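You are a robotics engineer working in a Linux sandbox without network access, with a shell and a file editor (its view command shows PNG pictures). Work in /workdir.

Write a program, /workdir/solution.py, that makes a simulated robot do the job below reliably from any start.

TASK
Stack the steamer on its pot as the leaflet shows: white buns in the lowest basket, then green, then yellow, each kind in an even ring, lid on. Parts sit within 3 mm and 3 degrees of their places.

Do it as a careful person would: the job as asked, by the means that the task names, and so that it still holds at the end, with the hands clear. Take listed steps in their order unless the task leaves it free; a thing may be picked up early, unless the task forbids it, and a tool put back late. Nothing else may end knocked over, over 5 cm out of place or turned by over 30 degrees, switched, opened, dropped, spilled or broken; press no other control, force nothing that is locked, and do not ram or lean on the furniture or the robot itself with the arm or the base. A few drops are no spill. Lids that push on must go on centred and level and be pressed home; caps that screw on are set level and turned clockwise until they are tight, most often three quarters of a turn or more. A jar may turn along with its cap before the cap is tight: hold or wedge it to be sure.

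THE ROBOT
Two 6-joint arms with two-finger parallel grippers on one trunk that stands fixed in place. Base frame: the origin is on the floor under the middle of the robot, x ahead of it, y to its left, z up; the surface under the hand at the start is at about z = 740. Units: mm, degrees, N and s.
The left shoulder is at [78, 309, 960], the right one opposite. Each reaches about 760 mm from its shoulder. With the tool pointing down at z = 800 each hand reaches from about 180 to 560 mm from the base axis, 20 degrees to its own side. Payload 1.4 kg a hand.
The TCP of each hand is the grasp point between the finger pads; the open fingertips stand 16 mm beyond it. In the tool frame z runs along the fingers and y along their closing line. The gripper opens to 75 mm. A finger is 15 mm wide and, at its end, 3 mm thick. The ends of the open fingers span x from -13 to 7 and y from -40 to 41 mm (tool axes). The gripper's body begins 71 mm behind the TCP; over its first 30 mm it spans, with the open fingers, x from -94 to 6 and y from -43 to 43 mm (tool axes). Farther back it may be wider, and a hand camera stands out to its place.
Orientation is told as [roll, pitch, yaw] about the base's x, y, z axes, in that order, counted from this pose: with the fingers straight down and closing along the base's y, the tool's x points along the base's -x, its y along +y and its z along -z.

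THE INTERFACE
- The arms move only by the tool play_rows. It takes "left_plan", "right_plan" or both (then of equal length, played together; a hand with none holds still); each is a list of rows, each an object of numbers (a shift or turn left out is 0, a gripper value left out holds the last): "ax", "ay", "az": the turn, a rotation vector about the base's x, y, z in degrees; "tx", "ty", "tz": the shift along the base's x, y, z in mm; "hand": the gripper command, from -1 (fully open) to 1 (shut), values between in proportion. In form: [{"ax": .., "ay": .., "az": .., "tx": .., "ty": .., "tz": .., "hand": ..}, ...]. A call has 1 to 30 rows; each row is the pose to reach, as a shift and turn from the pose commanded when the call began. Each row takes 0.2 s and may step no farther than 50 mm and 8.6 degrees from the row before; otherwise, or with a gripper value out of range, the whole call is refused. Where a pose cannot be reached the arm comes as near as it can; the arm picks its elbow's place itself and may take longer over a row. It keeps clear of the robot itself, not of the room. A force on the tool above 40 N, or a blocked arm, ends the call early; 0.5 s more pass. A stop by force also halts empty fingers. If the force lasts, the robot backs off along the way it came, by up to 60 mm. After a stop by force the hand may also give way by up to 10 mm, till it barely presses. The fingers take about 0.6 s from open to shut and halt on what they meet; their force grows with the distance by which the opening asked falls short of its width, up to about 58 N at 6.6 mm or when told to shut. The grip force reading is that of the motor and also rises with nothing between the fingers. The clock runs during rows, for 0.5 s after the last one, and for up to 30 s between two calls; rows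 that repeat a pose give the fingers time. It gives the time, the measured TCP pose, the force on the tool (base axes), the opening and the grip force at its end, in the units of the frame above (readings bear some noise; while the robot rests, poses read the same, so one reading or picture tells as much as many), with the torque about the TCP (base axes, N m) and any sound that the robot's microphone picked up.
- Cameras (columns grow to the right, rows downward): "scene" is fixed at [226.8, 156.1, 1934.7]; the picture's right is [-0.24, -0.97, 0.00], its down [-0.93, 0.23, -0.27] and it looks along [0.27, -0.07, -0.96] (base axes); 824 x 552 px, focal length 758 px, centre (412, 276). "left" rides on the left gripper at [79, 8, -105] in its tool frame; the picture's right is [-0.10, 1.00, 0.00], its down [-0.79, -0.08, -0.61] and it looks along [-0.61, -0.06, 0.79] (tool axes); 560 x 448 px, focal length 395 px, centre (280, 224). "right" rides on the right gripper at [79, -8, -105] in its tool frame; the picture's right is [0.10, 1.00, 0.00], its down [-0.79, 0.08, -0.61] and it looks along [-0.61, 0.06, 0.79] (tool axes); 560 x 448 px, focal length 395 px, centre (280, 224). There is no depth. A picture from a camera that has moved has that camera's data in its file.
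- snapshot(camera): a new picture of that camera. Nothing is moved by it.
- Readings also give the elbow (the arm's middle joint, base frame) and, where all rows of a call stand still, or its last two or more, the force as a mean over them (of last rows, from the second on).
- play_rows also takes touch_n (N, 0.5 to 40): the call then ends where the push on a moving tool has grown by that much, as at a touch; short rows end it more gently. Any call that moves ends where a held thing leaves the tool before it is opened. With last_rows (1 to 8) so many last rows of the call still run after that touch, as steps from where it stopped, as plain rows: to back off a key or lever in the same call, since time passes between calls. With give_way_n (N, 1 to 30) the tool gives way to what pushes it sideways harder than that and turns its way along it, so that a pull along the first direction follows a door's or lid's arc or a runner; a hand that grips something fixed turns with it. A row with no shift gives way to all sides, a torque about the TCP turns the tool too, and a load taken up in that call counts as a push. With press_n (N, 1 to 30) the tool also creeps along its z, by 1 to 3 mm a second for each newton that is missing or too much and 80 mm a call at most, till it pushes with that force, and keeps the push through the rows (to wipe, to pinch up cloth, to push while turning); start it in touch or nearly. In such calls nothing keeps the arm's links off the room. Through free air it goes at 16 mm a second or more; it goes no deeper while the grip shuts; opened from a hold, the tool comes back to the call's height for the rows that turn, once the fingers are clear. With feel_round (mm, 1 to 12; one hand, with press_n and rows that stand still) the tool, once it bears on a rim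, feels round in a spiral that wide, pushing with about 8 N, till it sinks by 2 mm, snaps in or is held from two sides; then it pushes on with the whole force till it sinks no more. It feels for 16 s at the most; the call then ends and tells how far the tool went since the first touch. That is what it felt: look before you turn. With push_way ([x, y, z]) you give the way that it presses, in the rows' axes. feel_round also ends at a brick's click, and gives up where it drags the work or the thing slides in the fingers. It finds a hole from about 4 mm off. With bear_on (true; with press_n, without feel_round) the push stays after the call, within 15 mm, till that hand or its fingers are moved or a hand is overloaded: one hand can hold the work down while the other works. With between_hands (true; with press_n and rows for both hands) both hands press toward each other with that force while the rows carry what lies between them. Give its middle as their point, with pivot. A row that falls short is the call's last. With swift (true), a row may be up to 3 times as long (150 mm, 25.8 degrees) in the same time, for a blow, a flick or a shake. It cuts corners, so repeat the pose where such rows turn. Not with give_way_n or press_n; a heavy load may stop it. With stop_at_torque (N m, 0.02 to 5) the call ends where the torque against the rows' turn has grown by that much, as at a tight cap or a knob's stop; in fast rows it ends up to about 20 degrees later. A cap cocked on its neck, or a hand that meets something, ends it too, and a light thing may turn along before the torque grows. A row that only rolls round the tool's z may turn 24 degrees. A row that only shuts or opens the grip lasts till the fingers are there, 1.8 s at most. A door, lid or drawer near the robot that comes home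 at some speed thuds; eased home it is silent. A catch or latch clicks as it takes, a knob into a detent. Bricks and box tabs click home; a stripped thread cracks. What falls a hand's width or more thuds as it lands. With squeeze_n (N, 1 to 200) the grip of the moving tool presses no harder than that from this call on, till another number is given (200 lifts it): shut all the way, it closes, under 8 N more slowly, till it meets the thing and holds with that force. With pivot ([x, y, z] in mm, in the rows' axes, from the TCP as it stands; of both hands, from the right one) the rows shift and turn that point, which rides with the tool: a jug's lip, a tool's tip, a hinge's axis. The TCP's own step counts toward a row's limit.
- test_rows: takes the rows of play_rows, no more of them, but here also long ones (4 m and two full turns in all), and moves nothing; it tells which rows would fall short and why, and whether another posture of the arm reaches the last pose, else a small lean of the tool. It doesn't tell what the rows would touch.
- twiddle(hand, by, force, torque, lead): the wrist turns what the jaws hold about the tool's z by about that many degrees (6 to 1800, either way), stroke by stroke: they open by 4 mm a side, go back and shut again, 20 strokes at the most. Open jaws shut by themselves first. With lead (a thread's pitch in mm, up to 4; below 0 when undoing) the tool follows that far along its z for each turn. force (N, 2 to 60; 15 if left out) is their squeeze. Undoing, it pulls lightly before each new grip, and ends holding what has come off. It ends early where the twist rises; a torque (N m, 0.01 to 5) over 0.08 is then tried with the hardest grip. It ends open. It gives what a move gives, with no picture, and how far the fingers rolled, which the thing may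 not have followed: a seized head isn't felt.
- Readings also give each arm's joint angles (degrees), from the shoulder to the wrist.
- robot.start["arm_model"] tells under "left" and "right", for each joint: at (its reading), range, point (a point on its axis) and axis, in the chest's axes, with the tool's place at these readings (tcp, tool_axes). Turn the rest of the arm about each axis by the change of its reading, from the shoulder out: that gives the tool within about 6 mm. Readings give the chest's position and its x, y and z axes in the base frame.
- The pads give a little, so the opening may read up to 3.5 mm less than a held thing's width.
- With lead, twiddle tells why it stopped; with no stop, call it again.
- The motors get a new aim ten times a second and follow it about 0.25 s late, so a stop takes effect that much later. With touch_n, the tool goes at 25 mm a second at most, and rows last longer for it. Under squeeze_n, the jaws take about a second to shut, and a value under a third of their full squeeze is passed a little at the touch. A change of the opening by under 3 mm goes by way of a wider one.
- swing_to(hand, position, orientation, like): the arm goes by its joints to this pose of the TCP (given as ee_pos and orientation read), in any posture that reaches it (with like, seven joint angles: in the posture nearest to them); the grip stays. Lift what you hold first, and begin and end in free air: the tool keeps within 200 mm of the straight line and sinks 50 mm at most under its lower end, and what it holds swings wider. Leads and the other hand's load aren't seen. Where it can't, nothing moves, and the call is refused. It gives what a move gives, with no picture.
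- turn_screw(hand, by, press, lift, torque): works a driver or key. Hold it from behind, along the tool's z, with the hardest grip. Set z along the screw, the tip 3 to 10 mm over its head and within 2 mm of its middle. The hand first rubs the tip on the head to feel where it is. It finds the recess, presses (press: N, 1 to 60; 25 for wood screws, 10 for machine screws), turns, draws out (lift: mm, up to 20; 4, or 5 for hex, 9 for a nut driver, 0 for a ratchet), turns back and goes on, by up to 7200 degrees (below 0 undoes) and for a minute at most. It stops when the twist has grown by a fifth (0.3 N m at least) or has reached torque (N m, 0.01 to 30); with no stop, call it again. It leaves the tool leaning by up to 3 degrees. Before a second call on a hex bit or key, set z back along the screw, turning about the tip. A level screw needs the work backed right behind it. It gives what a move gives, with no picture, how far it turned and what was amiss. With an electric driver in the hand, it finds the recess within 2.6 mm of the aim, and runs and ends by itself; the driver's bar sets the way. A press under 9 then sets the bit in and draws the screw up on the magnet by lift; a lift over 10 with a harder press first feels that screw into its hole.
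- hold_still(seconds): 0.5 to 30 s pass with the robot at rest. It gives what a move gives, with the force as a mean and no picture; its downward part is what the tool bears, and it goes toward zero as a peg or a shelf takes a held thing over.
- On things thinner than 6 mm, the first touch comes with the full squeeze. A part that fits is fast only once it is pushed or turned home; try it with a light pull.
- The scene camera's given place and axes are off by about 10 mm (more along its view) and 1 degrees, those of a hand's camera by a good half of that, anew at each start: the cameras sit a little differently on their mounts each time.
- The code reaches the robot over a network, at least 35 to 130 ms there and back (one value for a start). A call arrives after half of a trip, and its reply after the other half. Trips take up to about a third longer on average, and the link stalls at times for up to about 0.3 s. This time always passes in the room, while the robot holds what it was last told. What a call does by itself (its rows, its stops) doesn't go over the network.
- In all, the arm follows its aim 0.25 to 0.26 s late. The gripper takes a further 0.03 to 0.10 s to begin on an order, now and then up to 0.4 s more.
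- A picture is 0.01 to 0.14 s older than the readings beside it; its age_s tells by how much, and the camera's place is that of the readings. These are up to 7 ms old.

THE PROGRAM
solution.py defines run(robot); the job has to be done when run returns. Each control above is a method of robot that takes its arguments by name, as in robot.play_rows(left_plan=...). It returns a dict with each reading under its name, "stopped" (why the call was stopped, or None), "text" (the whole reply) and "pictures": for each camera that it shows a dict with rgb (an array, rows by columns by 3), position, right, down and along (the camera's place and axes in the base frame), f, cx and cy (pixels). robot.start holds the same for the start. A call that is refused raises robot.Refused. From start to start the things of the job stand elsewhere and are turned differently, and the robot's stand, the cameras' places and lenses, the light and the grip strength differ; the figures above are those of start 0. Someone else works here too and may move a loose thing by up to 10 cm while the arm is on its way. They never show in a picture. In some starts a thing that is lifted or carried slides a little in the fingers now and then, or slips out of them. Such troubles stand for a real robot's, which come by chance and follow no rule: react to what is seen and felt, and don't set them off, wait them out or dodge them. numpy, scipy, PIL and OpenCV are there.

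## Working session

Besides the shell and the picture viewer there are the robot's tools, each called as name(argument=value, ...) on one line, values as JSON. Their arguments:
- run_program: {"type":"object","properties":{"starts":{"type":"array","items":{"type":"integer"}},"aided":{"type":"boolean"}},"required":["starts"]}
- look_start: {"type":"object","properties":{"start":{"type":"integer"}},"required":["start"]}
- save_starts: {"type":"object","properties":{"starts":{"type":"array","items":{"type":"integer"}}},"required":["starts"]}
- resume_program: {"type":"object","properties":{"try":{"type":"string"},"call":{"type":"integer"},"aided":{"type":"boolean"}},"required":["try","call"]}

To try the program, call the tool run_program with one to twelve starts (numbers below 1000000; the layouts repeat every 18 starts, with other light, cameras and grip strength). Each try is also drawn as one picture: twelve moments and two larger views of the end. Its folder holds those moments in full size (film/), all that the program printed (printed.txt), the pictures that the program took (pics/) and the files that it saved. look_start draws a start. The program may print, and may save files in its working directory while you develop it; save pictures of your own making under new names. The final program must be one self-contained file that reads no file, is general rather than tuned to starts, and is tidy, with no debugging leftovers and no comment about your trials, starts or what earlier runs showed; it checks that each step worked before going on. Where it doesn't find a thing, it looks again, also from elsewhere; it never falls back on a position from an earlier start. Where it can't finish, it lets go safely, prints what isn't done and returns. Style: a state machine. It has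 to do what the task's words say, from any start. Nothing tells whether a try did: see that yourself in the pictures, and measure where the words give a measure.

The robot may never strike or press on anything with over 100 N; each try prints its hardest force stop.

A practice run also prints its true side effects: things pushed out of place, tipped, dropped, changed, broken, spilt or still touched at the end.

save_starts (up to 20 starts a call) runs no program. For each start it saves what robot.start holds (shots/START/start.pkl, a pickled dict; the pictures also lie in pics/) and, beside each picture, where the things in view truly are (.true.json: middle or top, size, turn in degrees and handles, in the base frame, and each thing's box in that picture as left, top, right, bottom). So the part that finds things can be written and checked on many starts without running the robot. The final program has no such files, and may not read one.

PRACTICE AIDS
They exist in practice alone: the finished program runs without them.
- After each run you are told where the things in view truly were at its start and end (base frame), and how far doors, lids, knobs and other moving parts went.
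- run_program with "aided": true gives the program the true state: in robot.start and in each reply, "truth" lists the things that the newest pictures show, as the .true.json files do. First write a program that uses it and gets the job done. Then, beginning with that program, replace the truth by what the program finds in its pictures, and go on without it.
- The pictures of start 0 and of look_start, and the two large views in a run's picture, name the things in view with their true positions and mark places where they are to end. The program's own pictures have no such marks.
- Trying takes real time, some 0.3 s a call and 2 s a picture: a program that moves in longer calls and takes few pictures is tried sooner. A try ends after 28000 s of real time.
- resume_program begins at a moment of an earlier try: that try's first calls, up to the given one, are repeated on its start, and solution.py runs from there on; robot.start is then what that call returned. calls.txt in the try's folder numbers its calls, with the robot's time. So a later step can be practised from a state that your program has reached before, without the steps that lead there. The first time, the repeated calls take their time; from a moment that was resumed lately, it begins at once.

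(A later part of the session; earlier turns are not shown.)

```bash
cd /workdir; ls; ls dev dev/src | head -150; wc -l dev/src/*
```

```text
dev
pics
runs
shots
solution.py
start0
dev:
acc.py
all0.png
all1.png
all2.png
build.py
c1.py
cam.py
cases.py
col.py
contacts.py
ctx.py
det.pkl
dry.py
dry_old.py
e1.py
e2.py
e3.py
e4.py
emod.py
emod2.py
fing.py
fing2.py
jl.py
jl2.py
jl3.py
joints.py
kin.py
l1.py
layouts.py
leaf0.png
lib.py
log.sh
m.png
meas.py
mkplace.py
mont.py
obs.pkl
p2.png
p3.png
p5.png
p7.png
part.sh
place.py
pnp.pkl
pnp.py
rect.py
replay.py
seatlog.py
sh.py
show.py
src
src_011
src_013
src_015
src_016
src_017
t1.py
t10.py
t11.py
t12.py
t13.py
t14.py
t15.py
t16.py
t17.py
t18.py
t19.py
t2.py
t20.py
t21.py
t22.py
t23.py
t24.py
t25.py
t26.py
t27.py
t28.py
t3.py
t30.py
t31.py
t32.py
t33.py
t34.py
t35.py
t36.py
t37.py
t38.py
t39.py
t4.py
t40.py
t41.py
t5.py
t6.py
t60.py
t61.py
t62.py
t63.py
t64.py
t65.py
t66.py
t67.py
t68.py
t69.py
t7.py
t70.py
t71.py
t72.py
t73.py
t74.py
t75.py
t76.py
t77.py
t78.py
t79.py
t8.py
t80.py
t81.py
t82.py
t83.py
t84.py
t85.py
t86.py
t87.py
t88.py
t89.py
t9.py
t90.py
x_far.py
x_lid.py
x_probe.py
xlib.py

dev/src:
a_head.py
b_vision.py
c_parts.py
d_arm.py
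e_hand.py
f_world.py
g_plan.py
h_job.py
z_dev.py
   110 dev/src/a_head.py
   427 dev/src/b_vision.py
   228 dev/src/c_parts.py
   168 dev/src/d_arm.py
   265 dev/src/e_hand.py
   418 dev/src/f_world.py
   194 dev/src/g_plan.py
   595 dev/src/h_job.py
    52 dev/src/z_dev.py
  2457 total
```

```bash
cd /workdir; cat dev/src/a_head.py dev/src/h_job.py
```

```text
"""Stacks a bamboo steamer on its pot and fills it as its leaflet shows.

The arms' readings are some degrees off, so every picture of a known part
refines a model of each arm's error, and every grasp and set-down is aimed
from a picture taken just before it. Units: mm, degrees, N.
"""
from contextlib import suppress
from copy import copy
from itertools import chain, islice, product

import cv2
import numpy as np
from scipy.spatial.transform import Rotation

UP = np.array([0.0, 0.0, 1.0])
TOOL_DOWN = np.diag([-1.0, 1.0, -1.0])
HANDS = ("left", "right")

# The parts. Outlines are (radius, height) pairs.
TABLE_Z = 740.0
TRAY_FLOOR = 4.0
POT_HEIGHT, POT_RIM = 75.0, (63.5, 81.0)
BASKET_HEIGHT, BASKET_RIM = 54.0, (64.0, 70.0)
BUN_OUTLINE = np.array([(11.1, 0), (13.8, 1.5), (15.6, 4), (16.6, 7), (16.8, 10), (16.1, 13.5),
                        (14.5, 17), (11.9, 20.6), (8.6, 23.8), (3.3, 28.7)], float)
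DUMPLING_OUTLINE = np.array([(13, 0), (14.5, 2), (15.4, 7), (15.4, 25), (3, 30)], float)
OUTLINES = {"white": BUN_OUTLINE, "green": BUN_OUTLINE, "yellow": DUMPLING_OUTLINE}
BUN_MIDDLE, FILLING_RADIUS = 13.0, 11.5
TIPPED_TILTS = {"white": (54.0, 99.0, 134.0), "green": (54.0, 99.0, 134.0), "yellow": (92.0, 158.0)}
TRAY_SIDE, TRAY_HEIGHT = 300.0, 12.0
FOOT, BASKET_DEPTH, BEVEL = 7.0, 43.0, 0.8
LID_EDGE, LID_BAR, LID_HEIGHT = 24.0, 45.5, 51.0
WEAVE_DEPTH, WEAVE_PERIOD, WEAVE_ANGLE = 2.0, 25.75, 45.0
POT_HANDLE_DROP, POT_HANDLE_TUBE = 17.2, 4.2
POT_HANDLE = dict(start=80.0, reach=107.8, half=27.9, corner=14.2)
WAISTS = {"white": 10.0, "green": 10.0, "yellow": 15.0}
RIMS = {"pot": POT_RIM, "basket": BASKET_RIM, "lid": BASKET_RIM}
MIDDLES = {"pot": POT_HEIGHT, "basket": BASKET_HEIGHT, "lid": LID_EDGE, **dict.fromkeys(OUTLINES, BUN_MIDDLE)}

# The leaflet: each basket's kind of bun, their number and their ring's radius.
LAYERS = (("white", 5, 38.2), ("green", 5, 38.2), ("yellow", 4, 34.8))

# The robot. A finger's edge is (x, thickness, z) in the tool's frame.
FINGER_EDGE = np.array([(6.1, 21.5, -45.8), (5.7, 7.5, -11.2), (6.0, 2.4, 16.1), (4.8, 0, 16),
                        (-7.9, 0, 15.8), (-45, 1.6, -29.1)])
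PADS = np.array([-2.0, 0.0, 7.0])
LINK_MASSES = (1.2, 1.0, 0.5, 0.9)
ELBOW_RANGE = (6.0, 140.0)
PARKING = (36.0, 220.0, 1000.0, -3.0)
TRUNK_FRONT, TRUNK_SIDE, ROOM_SIDE = 70.0, 170.0, 660.0
PLATE_FRONT, PLATE_SIDE, PLATE_TOP, PLATE_BOTTOM = 165.0, 445.0, 858.0, 818.0


# ---------------------------------------------------------------- geometry

def turn(rotvec):
    """Matrix of a rotation vector in degrees."""
    return Rotation.from_rotvec(rotvec, degrees=True).as_matrix()


def about(axis, degrees):
    """Matrices of turns about the x, y or z axis."""
    a = np.radians(degrees)
    i, j = (axis + 1) % 3, (axis + 2) % 3
    matrix = np.zeros(np.shape(a) + (3, 3))
    matrix[..., axis, axis] = 1
    matrix[..., i, i] = matrix[..., j, j] = np.cos(a)
    matrix[..., j, i], matrix[..., i, j] = np.sin(a), -np.sin(a)
    return matrix


def apply(matrices, vectors):
    return (matrices @ np.asarray(vectors)[..., None])[..., 0]


def rotvec_of(matrix):
    return Rotation.from_matrix(matrix).as_rotvec(degrees=True)


def tool_axes(yaw, lean, roll=0.0):
    """Tool orientation whose fingers lean from the vertical toward the heading yaw."""
    return about(2, yaw) @ about(1, -lean) @ about(0, roll) @ TOOL_DOWN


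def tilt_to(axis):
    """The least turn that takes the vertical to an axis."""
    across = np.cross(UP, axis)
    return turn(np.degrees(np.arctan2(np.linalg.norm(across), axis[2])) * unit(across + 1e-12))


def unit(v):
    return v / np.linalg.norm(v, axis=-1, keepdims=True)


def heading(degrees):
    a = np.radians(degrees)
    return np.stack([np.cos(a), np.sin(a), np.zeros_like(a)], -1)


def bearing(v):
    return float(np.degrees(np.arctan2(v[1], v[0])))


def wrap(angle, period=360.0):
    return (angle + period / 2) % period - period / 2


def ramp(x, low, high):
    return np.clip((x - low) / (high - low), 0.0, 1.0)



# ---------------------------------------------------------------- the job

SURVEY = ((-22, 210, 1000, -3), (-22, 370, 990, 22), (24, 300, 1000, 10), (24, 380, 990, 27), PARKING)
REACH = 760.0
# A place is first held to the narrower tolerance, and to the wider one after some tries.
BUN_TOLERANCE, CENTRE_TOLERANCE, YAW_TOLERANCE = (1.9, 2.5), (1.5, 2.4), (1.4, 2.4)
MOST_SETBACKS, MOST_DEAD_ENDS, MOST_TAKES = 25, 4, 75


def widened(tolerance, retries):
    return np.interp(retries, (0, 3), tolerance)


class Goal:
    """Where a part is to go: a place that follows the stack, or a fixed one on the table."""

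    def __init__(self, kind, offset, base=None, yaw=None):
        self.kind, self.offset, self.base, self.turned = kind, np.array(offset, float), base, yaw

    @property
    def middle(self):
        return self.offset if self.base is None else self.base.middle + about(2, self.base.yaw) @ self.offset

    @property
    def yaw(self):
        return None if self.turned is None else self.base.yaw + self.turned


class Job:
    """The state machine. Each state is a method that returns the next one."""

    def __init__(self, robot):
        self.world, self.refusal = World(), robot.Refused
        self.hands = {name: Hand(robot, name, self.world.belief) for name in HANDS}
        for name, other in (HANDS, HANDS[::-1]):
            self.hands[name].make_room_for(self.hands[other])
        self.hand = self.hands["left"]
        self.thing = self.goal = self.grip = self.yaw = self.last_view = self.lost_at = self.last_trouble = None
        self.setbacks, self.dead_ends, self.takes, self.seat_retries = 0, 0, 0, 0
        self.sought, self.replaced = [], []
        self.inspected, self.stack_sighted, self.stack_lost = False, False, False
        # Makes up for a part's last miss, as (x, y, heading) in the frame of the stack's top part.
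        self.aim_off = np.zeros(3)

    def run(self):
        state = self.survey
        while state:
            dbg('STATE', state.__name__)  #DBG
            try:
                state = state()
            except (Trouble, self.refusal, ValueError) as trouble:
                dbg('TROUBLE', trouble, '' if isinstance(trouble, Trouble) else __import__('traceback').format_exc())  #DBG
                self.setbacks, self.last_trouble = self.setbacks + 1, trouble
                state = self.recover if self.setbacks <= MOST_SETBACKS + 3 else self.give_up

    # -- moving and looking

    def use(self, name):
        """Makes a hand the working one, with the other out of its way."""
        if self.hand.name != name:
            self.park()
            self.hand = self.hands[name]

    def park(self):
        self.travel(self.hand.parking)

    def try_travel(self, options):
        """Moves to the first of some readings to which there is a clear way; returns whether there is one."""
        for angles in options:
            path = route(self.world, self.hand, angles)
            if path is not None:
                if not self.hand.follow(path):
                    self.hand.back_off(path)
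                    raise Trouble("the arm was stopped on its way")
                return True
        return False

    def travel(self, *options):
        if not self.try_travel(options):
            raise Trouble("no clear way for the arm")

    def travel_to(self, position, axes):
        self.travel(self.hand.model.solve(position, axes)[0])

    def view(self):
        """A picture of the working hand, in which what it holds is measured and masked."""
        view = self.last_view = self.hand.view()
        dbg_view(self, view)  #DBG
        if self.hand.hold:
            if not self.hand.holds():
                raise Trouble("the part slipped out")
            self.hand.see_hold(view)
        return view

    def look(self, wide=False, inside=False, lost=()):
        """Takes a picture with the working hand; returns the things that it shows."""
        hand, world, view = self.hand, self.world, self.view()
        seen = world.see(hand, view, wide, lost)
        if inside and 0 < world.layers <= len(LAYERS) and world.top in seen:
            seen += world.see_inside(hand, view, LAYERS[world.layers - 1][0], lost)
        dbg_seen(self, view, seen)  #DBG
        return seen

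    def look_at(self, point, distance, slant, way=np.zeros(3), **options):
        self.travel(*viewpoints(self.world, self.hand, point, distance, slant, way))
        return self.look(**options)

    def lower(self, position, axes, stages, **tolerances):
        """Comes down in stages, correcting the way at each, and settles; returns how far off the tool is."""
        for height in stages:
            if not self.hand.slide(position + height * UP, axes) or self.hand.lag() > 16:
                return self.hand.pose[0] - position
        return self.hand.settle(position, axes, **tolerances)

    def between_fingers(self, bun):
        """Where a bun stands that the open fingers have come down round."""
        view = self.view()
        fit = track_bun(view, bun.kind, bun.middle, bun.axis)
        shift = (fit.origin - bun.middle) * [1, 1, 0]
        dbg('  between', (fit.origin - bun.middle).round(1), round(fit.support, 2), round(fit.seen, 2), has_colour(view, bun.kind, fit, True))  #DBG
        if fit.support < 0.6 or fit.seen < 0.35 or not has_colour(view, bun.kind, fit, True):
            return bun.middle
        return bun.middle + shift * 8 / max(np.linalg.norm(shift), 8)

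    def placing(self, shift, tilt=np.eye(3)):
        """The tool's pose at which the held part is at its goal, but for a shift and a tilt about its base."""
        hold, goal = self.hand.hold, self.goal
        yaw = self.yaw if goal.yaw is None else self.yaw + wrap(goal.yaw - self.yaw, 180) + self.aim_off[2]
        shift = shift + (height_of_middle(hold.kind, hold.tip) - MIDDLES[hold.kind]) * UP
        if goal.base:
            shift = shift + about(2, goal.base.yaw) @ np.r_[self.aim_off[:2], 0]
        axes = tilt @ about(2, yaw) @ hold.axes.T
        if hold.kind in ("white", "green"):
            # A round bun creeps a little toward the fingertips as it is let go.
            shift = shift + 0.55 * unit(axes[:, 0] * [1, 1, 0])
        return goal.middle + shift + MIDDLES[hold.kind] * (tilt @ UP - UP) - axes @ hold.middle, axes

    # -- what is to be done next

    def slots(self, share=0.5):
        """The places of the top basket's buns, that share of the way from its own frame to the pot's."""
        top = self.world.top
        kind, count, radius = LAYERS[self.world.layers - 1]
        x, y, turned = share * self.world.pot_in_top
        far = turned - 180 * round(top.yaw / 180)
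        return [Goal(kind, radius * heading(far + 360 * k / count) + [x, y, BUN_MIDDLE - BASKET_DEPTH], top)
                for k in range(count)]

    def next_goal(self):
        """The first place that is not filled yet and the things that may fill it."""
        world = self.world
        if world.layers:
            slots = self.slots()
            buns = world.of_kind(slots[0].kind)
            ends = np.array([[slot.middle for slot in self.slots(share)] for share in (0, 1)])
            misses = np.reshape([bun.apart(ends).max(0) for bun in buns], (-1, len(slots)))
            retries = [sum(np.linalg.norm(slot.offset - offset) < 9 for offset in self.replaced) for slot in slots]
            filling = misses < widened(BUN_TOLERANCE, retries)
            filling[[bun.doubted or bun.tipped for bun in buns]] = False
            astray = [bun for bun, fills in zip(buns, filling) if not fills.any()]
            inside = [bun for bun in astray if world.in_stack(bun.middle)]
            empty = [slot for slot, filled in zip(slots, filling.T) if not filled.any()]
            if inside and empty:
                return min(empty, key=lambda slot: inside[0].apart(slot.middle)), inside[:1]
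            if empty:
                shoulder = self.hands["left"].kinematics.base
                return min(empty, key=lambda slot: np.linalg.norm(slot.middle - shoulder)), astray
        kind = "basket" if world.layers < len(LAYERS) else "lid"
        offset = np.r_[np.clip(world.pot_in_top[:2], -0.8, 0.8), MIDDLES[kind] - FOOT]
        goal = Goal(kind, offset, world.top, 0.75 * world.pot_in_top[2])
        return goal, [thing for thing in world.of_kind(kind) if world.in_stack(thing.middle)] or world.of_kind(kind)

    def free_places(self, kind, near, without=None):
        """Places on the table or a tray with room for a part, the best for the left hand first."""
        world, radius = self.world, 17 if kind in OUTLINES else BASKET_RIM[1]
        spots = world.CELLS[::4, ::4].reshape(-1, 3)
        reach = np.linalg.norm((spots - self.hands["left"].kinematics.base)[:, :2], axis=1)
        room = np.min([other.apart(spots) - (17 if other.kind in OUTLINES else 110 if other is world.top else 72)
                       for other in world.things if other is not without], axis=0) - radius
        cost = abs(reach - 430) / 50 + np.linalg.norm(spots - near, axis=1) / 300 - np.minimum(room, 65) / 20
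        cost += np.maximum(PLATE_FRONT + 100 + radius - spots[:, 0], 0) / 20
        places, free = [], (room > 12) & (world.by_leaflet(spots + [radius + 20, 0, 0]) == 0)
        for spot in spots[free][np.argsort(cost[free])][:500]:
            if len(places) < 14 and all(np.hypot(*(spot - other)[:2]) > 30 for other in places):
                if world.bare(spot, radius):
                    places.append(np.r_[spot[:2], world.surface(spot)[0] + MIDDLES[kind]])
        return places

    def nearest_hands(self, thing):
        return sorted(self.hands.values(), key=lambda hand: thing.apart(hand.kinematics.base))

    def direct(self, thing, goal, least):
        """The left hand, a grip with which it can bring a thing to its goal, and that goal."""
        grip = plan_grip(self.world, self.hands["left"], thing, thing.middle, goal.middle, goal.yaw, least, thing.axis)
        return grip and ("left", grip, goal)

    def relay(self, thing, goal, least):
        """A hand, a grip and a free place from where the left hand can take the thing on."""
        for place, hand in product(self.free_places(thing.kind, thing.middle, thing), self.nearest_hands(thing)):
            grip = plan_grip(self.world, hand, thing, thing.middle, place, None, least, thing.axis)
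            if grip and plan_grip(self.world, self.hands["left"], thing, place, goal.middle, goal.yaw, least, UP):
                return hand.name, grip, Goal(thing.kind, place)
        return None

    def righting(self, thing, least):
        """A hand, a grip and a free place to set a bun down at, turned as far toward upright as the hand can."""
        places = self.free_places(thing.kind, thing.middle, thing)[:3]
        amounts = [*np.arange(min(np.degrees(np.arccos(thing.axis[2])), 96), 29, -8), 0]
        for amount, place, hand in product(amounts, places, self.nearest_hands(thing)):
            upright = turn(amount * unit(np.cross(UP, thing.axis) + 1e-9)) @ UP
< truncated lines 323-420 >
...if kind in OUTLINES else 20)
        hand.grip(opening_at(world, kind, planned))
        self.travel_to(planned + offset + rise * UP, axes)
        if thing not in self.look(inside=world.in_stack(planned)) and not self.inspected:
            return self.inspect
        body = hand.body(hand.model.solve(thing.middle + offset, axes)[0], hand.width)
        if (world.clearance(*body, thing, berth=berth_at(world, planned)) < -1.5 or thing.apart(planned) > 6
                or (kind in RIMS and abs(wrap(thing.yaw - planned_yaw, 180)) > 3)):
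            thing.failed_grips.clear()
            return self.choose
        return self.take

    def inspect(self):
        """Looks from farther off for a part that did not show from just above it."""
        world, thing, expected = self.world, self.thing, self.thing.middle
        self.hand.grip(75)
        options = dict(wide=thing.kind in RIMS, inside=world.in_stack(expected), lost=[thing.kind])
        if not any(thing in self.look_at(expected, *stance, **options) for stance in ((280, 25), (330, 42))):
            world.forget(thing)
            self.lost_at = expected
            raise Trouble("the part was not where it had been seen")
        if thing.apart(expected) > 6 or thing.doubted:
            thing.failed_grips.clear()
            return self.choose
        self.inspected = True
        return self.approach

    def take(self):
        """Lowers the fingers round the part, grips it and lifts it."""
        hand, world, thing, (offset, axes, upright) = self.hand, self.world, self.thing, self.grip
        kind, middle = thing.kind, thing.middle
        error = self.lower(middle + offset, axes, ((hand.pose[0] - middle - offset)[2] / 2, 8),
                           across=1.0, up=1.5, tries=8)
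        dbg_pose(self, 'before grip', error.round(1))  #DBG
        if abs(error).max() > 3.2:
            raise Trouble("the hand does not get to the part")
        if kind in OUTLINES and (self.inspected or axes[2, 2] > -0.7):
            middle = self.between_fingers(thing)
            if thing.apart(middle) > 1.5:
                hand.settle(middle + offset, axes, across=1.0, up=1.5, tries=4)
        hand.grip(0, squeeze_n=SQUEEZE[kind])
        hand.take_hold(thing, middle, upright)
        dbg_pose(self, 'gripped')  #DBG
        world.forget(thing)
        position, axes = hand.pose
        hand.slide(position + rise_at(world, kind, middle) * UP, axes)
        self.stack_sighted = False
        if not hand.holds():
            raise Trouble("the part is not in the hand")
        if kind in RIMS:
            self.view()
        return self.sight_stack if kind in RIMS and self.goal.base else self.carry

    def examine(self):
        """Looks at a doubted bun from two sides, to tell whether it is there and how it lies."""
        world, thing, views = self.world, self.thing, []
        self.use("left" if thing.apart(self.hands["left"].kinematics.base) < 560 else self.nearest_hands(thing)[0].name)
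        self.hand.grip(75)
        outward = bearing(thing.middle - self.hand.kinematics.base)
        for side, distance, slant in ((-60, 210, 45), (60, 210, 45), (0, 210, 45), (0, 300, 20)):
            if (len(views) < 2 and self.try_travel(viewpoints(world, self.hand, thing.middle, distance, slant,
                                                              heading(outward + side)))
                    and thing in self.look(lost=[thing.kind])):
                views.append(self.last_view)
        if not views:
            world.forget(thing)
            raise Trouble("a bun was not where it had been seen")
        z, spread = world.surface(thing.middle)
        thing.axis, thing.doubted = bun_axis(views, thing.kind, thing.middle, z), False
        world.belief.loosen(thing.indices[:3], 4.0)
        thing.stands_at(z, spread)
        return self.choose

    def over_goal(self):
        """Settles how the held part is to be turned; returns the tool's pose above its place."""
        self.yaw = plan_set_down(self.world, self.hand, self.goal.middle, self.goal.yaw)
        if self.yaw is None:
            raise Trouble("the part cannot be set down as it is held")
        return self.placing(rise_at(self.world, self.goal.kind, self.goal.middle) * UP)

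    def sight_stack(self):
        """Looks past the held part at the top of the stack, from near its place or else from farther off."""
        for up in (0, 100):
            if (self.try_travel(peeps(self.world, self.hand, self.last_view, *self.over_goal(), up))
                    and self.world.top in self.look(wide=up > 0, inside=up > 0)):
                self.stack_sighted = True
                return self.carry
        self.stack_lost = True
        raise Trouble("the stack is not in its place")

    def find_stack(self):
        """Looks for the top of the stack with an empty hand."""
        top = self.world.top
        self.use("left")
        self.hand.grip(75)
        for distance, slant in ((260, 15), (340, 25), (400, 35)):
            if top in self.look_at(top.middle, distance, slant, wide=True, inside=True):
                self.stack_lost = False
                return self.choose
        raise Trouble("the stack does not show")

    def carry(self):
        """Brings the held part over its place and looks at both."""
        goal = self.goal
        self.travel_to(*self.over_goal())
        seen = self.look()
        if goal.base and not (goal.base in seen or self.stack_sighted):
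            return self.sight_stack
        return self.seat if goal.base and goal.kind in RIMS else self.set_down

    def set_down(self):
        """Lowers the held part till it nearly stands."""
        hold, goal = self.hand.hold, self.goal
        rise = rise_at(self.world, goal.kind, goal.middle)
        error = self.lower(*self.placing(1.0 * UP), (rise / 2, 8), point=hold.middle,
                           across=0.6, up=0.9, tries=10, rests=1)
        dbg_pose(self, 'set down', error.round(1))  #DBG
        if error[2] < (12 if hold.held_up else 4):
            return self.release
        if goal.base:
            self.stack_lost = True
        else:
            hold.held_up = True
            self.world.blocked.append(goal.middle)
        self.hand.slide(*self.placing(rise * UP))
        raise Trouble("the part does not get down to its place")

    def seat(self):
        """Dips one side of a part's foot into the rim below, moves it home and levels it."""
        hand, hold = self.hand, self.hand.hold
        # Moves across the arm's reach keep their height best.
        away = unit((self.goal.middle - self.placing(0)[0]) * [1, 1, 0] if hold.kind == "basket"
                    else np.cross(self.goal.middle - hand.kinematics.base, UP))

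        def dipped(tilt, forward, gap):
            lift = BASKET_RIM[1] * np.sin(np.radians(tilt)) + gap
            return self.placing(forward * away + lift * UP, turn(tilt * np.cross(UP, away)))

        for beyond in (0.0, 1.5, 3.0):
            position, foot = self.placing(0)[0], hold.middle - MIDDLES[hold.kind] * hold.axes[:, 2]
            hand.settle(*dipped(6, -3.5, FOOT + 2), point=foot, across=0.7, up=1.5, tries=4)
            dbg_pose(self, 'above seat')  #DBG
            # The joints' friction carries the foot on as the levelling begins.
            for stage in ((6, -3.5, 0), (6, beyond - 0.8, 0), (3, beyond - 1.5, 0)):
                hand.slide(*dipped(*stage))
            for _ in range(3):
                hand.slide(*dipped(0, beyond, -1.5))
                high = hand.pose[0][2] - position[2]
                if high < 1.5 or hand.lag() > 7:
                    break
            dbg_pose(self, 'pressed', (hand.pose[0] - position).round(1))  #DBG
            if high < 2.5:
                error = hand.settle(*self.placing(2 * UP), point=foot, across=0.45, up=1.2, tries=5)
                dbg_pose(self, 'seated', error.round(1))  #DBG
                return self.release
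            hand.slide(*dipped(0, 0, FOOT + 10))
            self.view()
        raise Trouble("the part does not sink into the rim")

    def release(self):
        """Opens the fingers a little and draws them up."""
        hand, world, goal, hold = self.hand, self.world, self.goal, self.hand.hold
        position, axes = hand.pose
        hand.grip(OPEN_TO_LEAVE[goal.kind])
        dbg_pose(self, 'released')  #DBG
        hand.hold = None
        self.thing = world.add(goal.kind, position + axes @ hold.middle)
        self.thing.suppose(position + axes @ hold.middle, bearing(axes @ hold.axes[:, 0]))
        self.thing.doubted = hold.doubted
        if goal.kind in OUTLINES or not goal.base:
            self.thing.stands_at(*world.surface(goal.middle))
        hand.slide(position + 12 * UP, axes, 6)
        hand.slide(position + rise_at(world, goal.kind, goal.middle) * UP, axes)
        if goal.base is None:
            return self.choose
        return self.check_buns if goal.kind in OUTLINES else self.check_seat

    def check_buns(self):
        """Looks into the top basket till every bun in it has shown."""
        world = self.world
        self.hand.grip(75)
        unseen = [bun for bun in world.of_kind(self.goal.kind) if world.in_stack(bun.middle)]
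        for bun in unseen:
            world.belief.loosen(bun.indices[:2], 1.0)
        for distance, slant in ((240, 18), (280, 6), (260, 26)):
            seen = self.look_at(world.top.middle - 30 * UP, distance, slant, wide=slant < 10, inside=True)
            dbg('CHECK', self.goal.kind, [(t.middle - min((s.middle for s in self.slots()), key=t.apart)).round(1).tolist() for t in seen if t.kind == self.goal.kind and world.in_stack(t.middle)])  #DBG
            if world.top in seen:
                world.pot_in_top = world.see_pot(self.last_view, world.top, 0.4)[0]
            unseen = [bun for bun in unseen if bun not in seen]
            if not unseen:
                return self.choose
        dbg('UNSEEN', [b.middle.round(1) for b in unseen])  #DBG
        world.forget(*unseen)
        raise Trouble("a bun does not show in the basket")

    def check_seat(self):
        """Looks whether the part just put on the stack lies level, and centred on the pot and in line with it."""
        world, thing, goal, below = self.world, self.thing, self.goal, self.world.top
        self.hand.grip(75)
        way = heading(wrap(below.yaw, 180))
        handle = thing.middle * [1, 1, 0] - 95 * way + (TABLE_Z + POT_HEIGHT - POT_HANDLE_DROP) * UP
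        for distance, slant in ((245, 15), (280, 12), (320, 14)):
            self.look_at((2 * thing.middle + handle) / 3, distance, slant, way, wide=distance > 300)
            pot, shown = world.see_pot(self.last_view, thing, 0.8)
            if shown and thing.plain_headings:
                break
        dbg('CHECK', goal.kind, thing.plain_headings, (thing.middle - goal.middle).round(1), 'pot', pot.round(1), shown, thing.axis.round(3))  #DBG
        if not (thing.plain_headings and thing.axis[2] == 1 and abs(thing.middle[2] - goal.middle[2]) < 2.5
                and thing.apart(goal.middle) < 5):
            raise Trouble("the part does not sit in the rim")
        if (abs(pot[2]) > widened(YAW_TOLERANCE, self.seat_retries)
                or np.hypot(*pot[:2]) > widened(CENTRE_TOLERANCE, self.seat_retries)):
            miss = np.r_[((thing.middle - goal.middle) @ about(2, below.yaw))[:2], wrap(thing.yaw - goal.yaw, 180)]
            self.aim_off = np.clip(self.aim_off - 0.6 * miss, -1.5, 1.5)
            self.seat_retries += 1
            raise Trouble("the part does not sit true on the stack")
        self.replaced, self.seat_retries = [], 0
        world.pile_on(thing, pot)
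        return self.choose

    def search(self):
        """Looks for missing parts: in the stack, and then over the table, from where one was lost."""
        world = self.world
        spots = world.CELLS[::10, ::10].reshape(-1, 3)
        away = np.stack([np.linalg.norm((spots - self.hands[name].kinematics.base)[:, :2], axis=1) for name in HANDS])
        left_over = (away.min(0) < REACH) & (spots[:, 0] > 170) & (abs(spots[:, 1]) < ROOM_SIDE)
        if world.layers:
            self.use("left")
            self.hand.grip(75)
            self.look_at(world.top.middle - 30 * UP, 260, 15, wide=True, inside=True, lost=world.missing())
        near = self.hand.pose[0] if self.lost_at is None else self.lost_at
        while world.missing() and left_over.any():
            other_hand = away[HANDS.index(self.hand.name)] > 600
            index = np.argmin(np.linalg.norm(spots - near, axis=1) + 150 * other_hand + 9999 * ~left_over)
            self.use(HANDS[np.argmin(away[:, index])] if other_hand[index] else self.hand.name)
            self.hand.grip(75)
            if self.try_travel(viewpoints(world, self.hand, spots[index], 340, 15)):
                self.look(wide=any(kind in RIMS for kind in world.missing()), lost=world.missing())
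                left_over &= ~world.shows(self.last_view, spots)
            left_over &= np.linalg.norm(spots - spots[index], axis=1) > 60
        self.sought, self.lost_at = world.missing(), None
        return self.choose

    def recover(self):
        """Lifts the hand clear after a setback and has it put aside what it still holds."""
        hand, world = self.hand, self.world
        position, axes = hand.pose
        hand.slide(position + 15 * UP, axes)
        dbg_after(self)  #DBG
        if hand.hold and not hand.holds():
            hand.hold, self.lost_at = None, position
        if not hand.hold:
            return self.choose
        for place in self.free_places(hand.hold.kind, position):
            if plan_set_down(world, hand, place, None) is not None:
                self.goal = Goal(hand.hold.kind, place)
                return self.carry
        return self.give_up

    def give_up(self):
        """Lets go of what is held on whatever lies under it, and tells what is left to do."""
        hand, world = self.hand, self.world
        with suppress(Trouble, self.refusal):
            position, axes = hand.pose
            if hand.hold:
                lowest = (position + hand.hold.points() @ axes.T)[:, 2].min()
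                hand.slide(position + (TABLE_Z - lowest) * UP, axes, 5, touch_n=8)
                hand.grip(OPEN_TO_TAKE[hand.hold.kind])
                hand.hold = None
                hand.slide(hand.pose[0] + 50 * UP, axes)
            self.park()
        steps = [step for kind, _, _ in LAYERS for step in (f"the basket for the {kind} buns", f"the {kind} buns")]
        done = max(2 * world.layers - 1, 0)
        print(f"Not done: {', '.join(steps[done:] + ['the lid'])}. Last trouble: {self.last_trouble}.")
        return None

    def finish(self):
        self.park()
        print("The steamer is stacked and filled.")
        return None


def run(robot):
    robot = dbg_robot(robot)  #DBG
    Job(robot).run()
```

```bash
cd /workdir; sed -n 205,315p dev/src/h_job.py
```

```text
        return None

    def righting(self, thing, least):
        """A hand, a grip and a free place to set a bun down at, turned as far toward upright as the hand can."""
        places = self.free_places(thing.kind, thing.middle, thing)[:3]
        amounts = [*np.arange(min(np.degrees(np.arccos(thing.axis[2])), 96), 29, -8), 0]
        for amount, place, hand in product(amounts, places, self.nearest_hands(thing)):
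            upright = turn(amount * unit(np.cross(UP, thing.axis) + 1e-9)) @ UP
            grip = plan_grip(self.world, hand, thing, thing.middle, place, None, least, upright)
            if grip:
                return hand.name, grip, Goal(thing.kind, place)
        return None

    # -- states

    def survey(self):
        """Looks over the table with both hands."""
        world, views = self.world, []
        for name in reversed(HANDS):
            self.hand = self.hands[name]
            self.park()
        for name, side in zip(HANDS, (-1, 1)):
            self.use(name)
            for swing, *rest in SURVEY if name == "left" else SURVEY[::-1]:
                self.travel(self.hand.posture(side * swing, *rest))
                view = self.hand.view(calibrating=True)
                dbg_view(self, view)  #DBG
                seen = world.see(self.hand, view, wide=True)
                dbg_seen(self, view, seen)  #DBG
                views.append((self.hand, self.hand.angles, view))
        for hand, angles, view in views:
            view.position, view.axes = hand.camera(angles)
        world.map_surfaces([view for _, _, view in views])
        for thing in world.things:
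            thing.doubted = thing.kind in OUTLINES and thing.sightings < 2
            if thing.kind != "pot":
                thing.stands_at(*world.surface(thing.middle))
        dbg_world(self)  #DBG
        return self.choose

    def measure_pot(self):
        """Takes the pot's place and the line of its handles from near by."""
        self.use("left")
        pot = self.world.of_kind("pot")[0]
        pot.plain_headings = 0
        for slant, enough in ((28, 2), (36, 2), (20, 2), (44, 1)):
            self.look_at(pot.middle - 45 * heading(wrap(pot.yaw, 180)), 240, slant, wide=slant == 20)
            if pot.plain_headings >= enough:
                self.world.top = pot
                dbg_hook(self)  #DBG
                return self.choose
        self.world.forget(pot)
        raise Trouble("the pot and its handles do not show")

    def choose(self):
        """Picks the next part, the hand and the grip."""
        world, left = self.world, self.hands["left"]
        if self.setbacks > MOST_SETBACKS or self.dead_ends > MOST_DEAD_ENDS or self.takes > MOST_TAKES:
            return self.give_up
        if self.stack_lost:
            return self.find_stack
        if set(world.missing()) - set(self.sought):
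            return self.search
        if world.top is None and world.of_kind("pot"):
            return self.measure_pot
        if world.top and world.top.kind == "lid":
            return self.finish
        goal, things = self.next_goal() if world.top else (None, [])
        things.sort(key=lambda thing: thing.apart(left.kinematics.base) * (-1 if thing.kind in OUTLINES else 1))
        for self.thing in things:
            if self.thing.doubted and not world.in_stack(self.thing.middle):
                return self.examine
        sound = [thing for thing in things if not (thing.doubted or thing.tipped)]
        for least in (2.5, 1.0, -0.5):
            options = chain(((thing, self.direct(thing, goal, least)) for thing in sound),
                            ((thing, self.relay(thing, goal, least)) for thing in sound[::-1]
                             if least < 0 or not world.in_stack(thing.middle)),
                            ((thing, self.righting(thing, least)) for thing in things if thing not in sound))
            for thing, plan in options:
                if plan:
                    return self._chosen(thing, *plan)
        world.forget(*things)
        self.sought, self.dead_ends = [], self.dead_ends + 1
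        raise Trouble("the next part is not found or cannot be gripped")

    def _chosen(self, thing, name, grip, goal):
        self.use(name)
        if goal.kind in OUTLINES and goal.base and thing.apart(goal.middle) < 5:
            # The arm errs in part as it did the last time at that place.
            again = self.goal.base and np.linalg.norm(goal.offset - self.goal.offset) < 9
            miss = (thing.middle - goal.middle) @ about(2, goal.base.yaw) * [1, 1, 0]
            self.aim_off = np.clip(self.aim_off - 0.4 * miss, -1.5, 1.5) if again else np.zeros(3)
            self.replaced.append(goal.offset)
        elif goal.kind in OUTLINES or goal.kind != (self.goal and self.goal.kind):
            self.aim_off = np.zeros(3)
        self.thing, self.grip, self.goal = thing, grip, goal
        self.takes, self.inspected = self.takes + 1, False
        thing.failed_grips.append(grip[1])
        dbg('CHOSEN', name, thing.kind, thing.middle.round(1), 'tool', tool_text(grip[1]), 'goal', goal.middle.round(1), goal.yaw)  #DBG
        return self.approach

    def approach(self):
        """Brings the open hand over the chosen part and looks whether the grip still suits."""
        hand, world, thing, (offset, axes, _) = self.hand, self.world, self.thing, self.grip
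        kind, planned, planned_yaw = thing.kind, thing.middle, thing.yaw
        rise = rise_at(world, kind, planned) + (0 if kind in OUTLINES else 20)
        hand.grip(opening_at(world, kind, planned))
        self.travel_to(planned + offset + rise * UP, axes)
        if thing not in self.look(inside=world.in_stack(planned)) and not self.inspected:
            return self.inspect
        body = hand.body(hand.model.solve(thing.middle + offset, axes)[0], hand.width)
```

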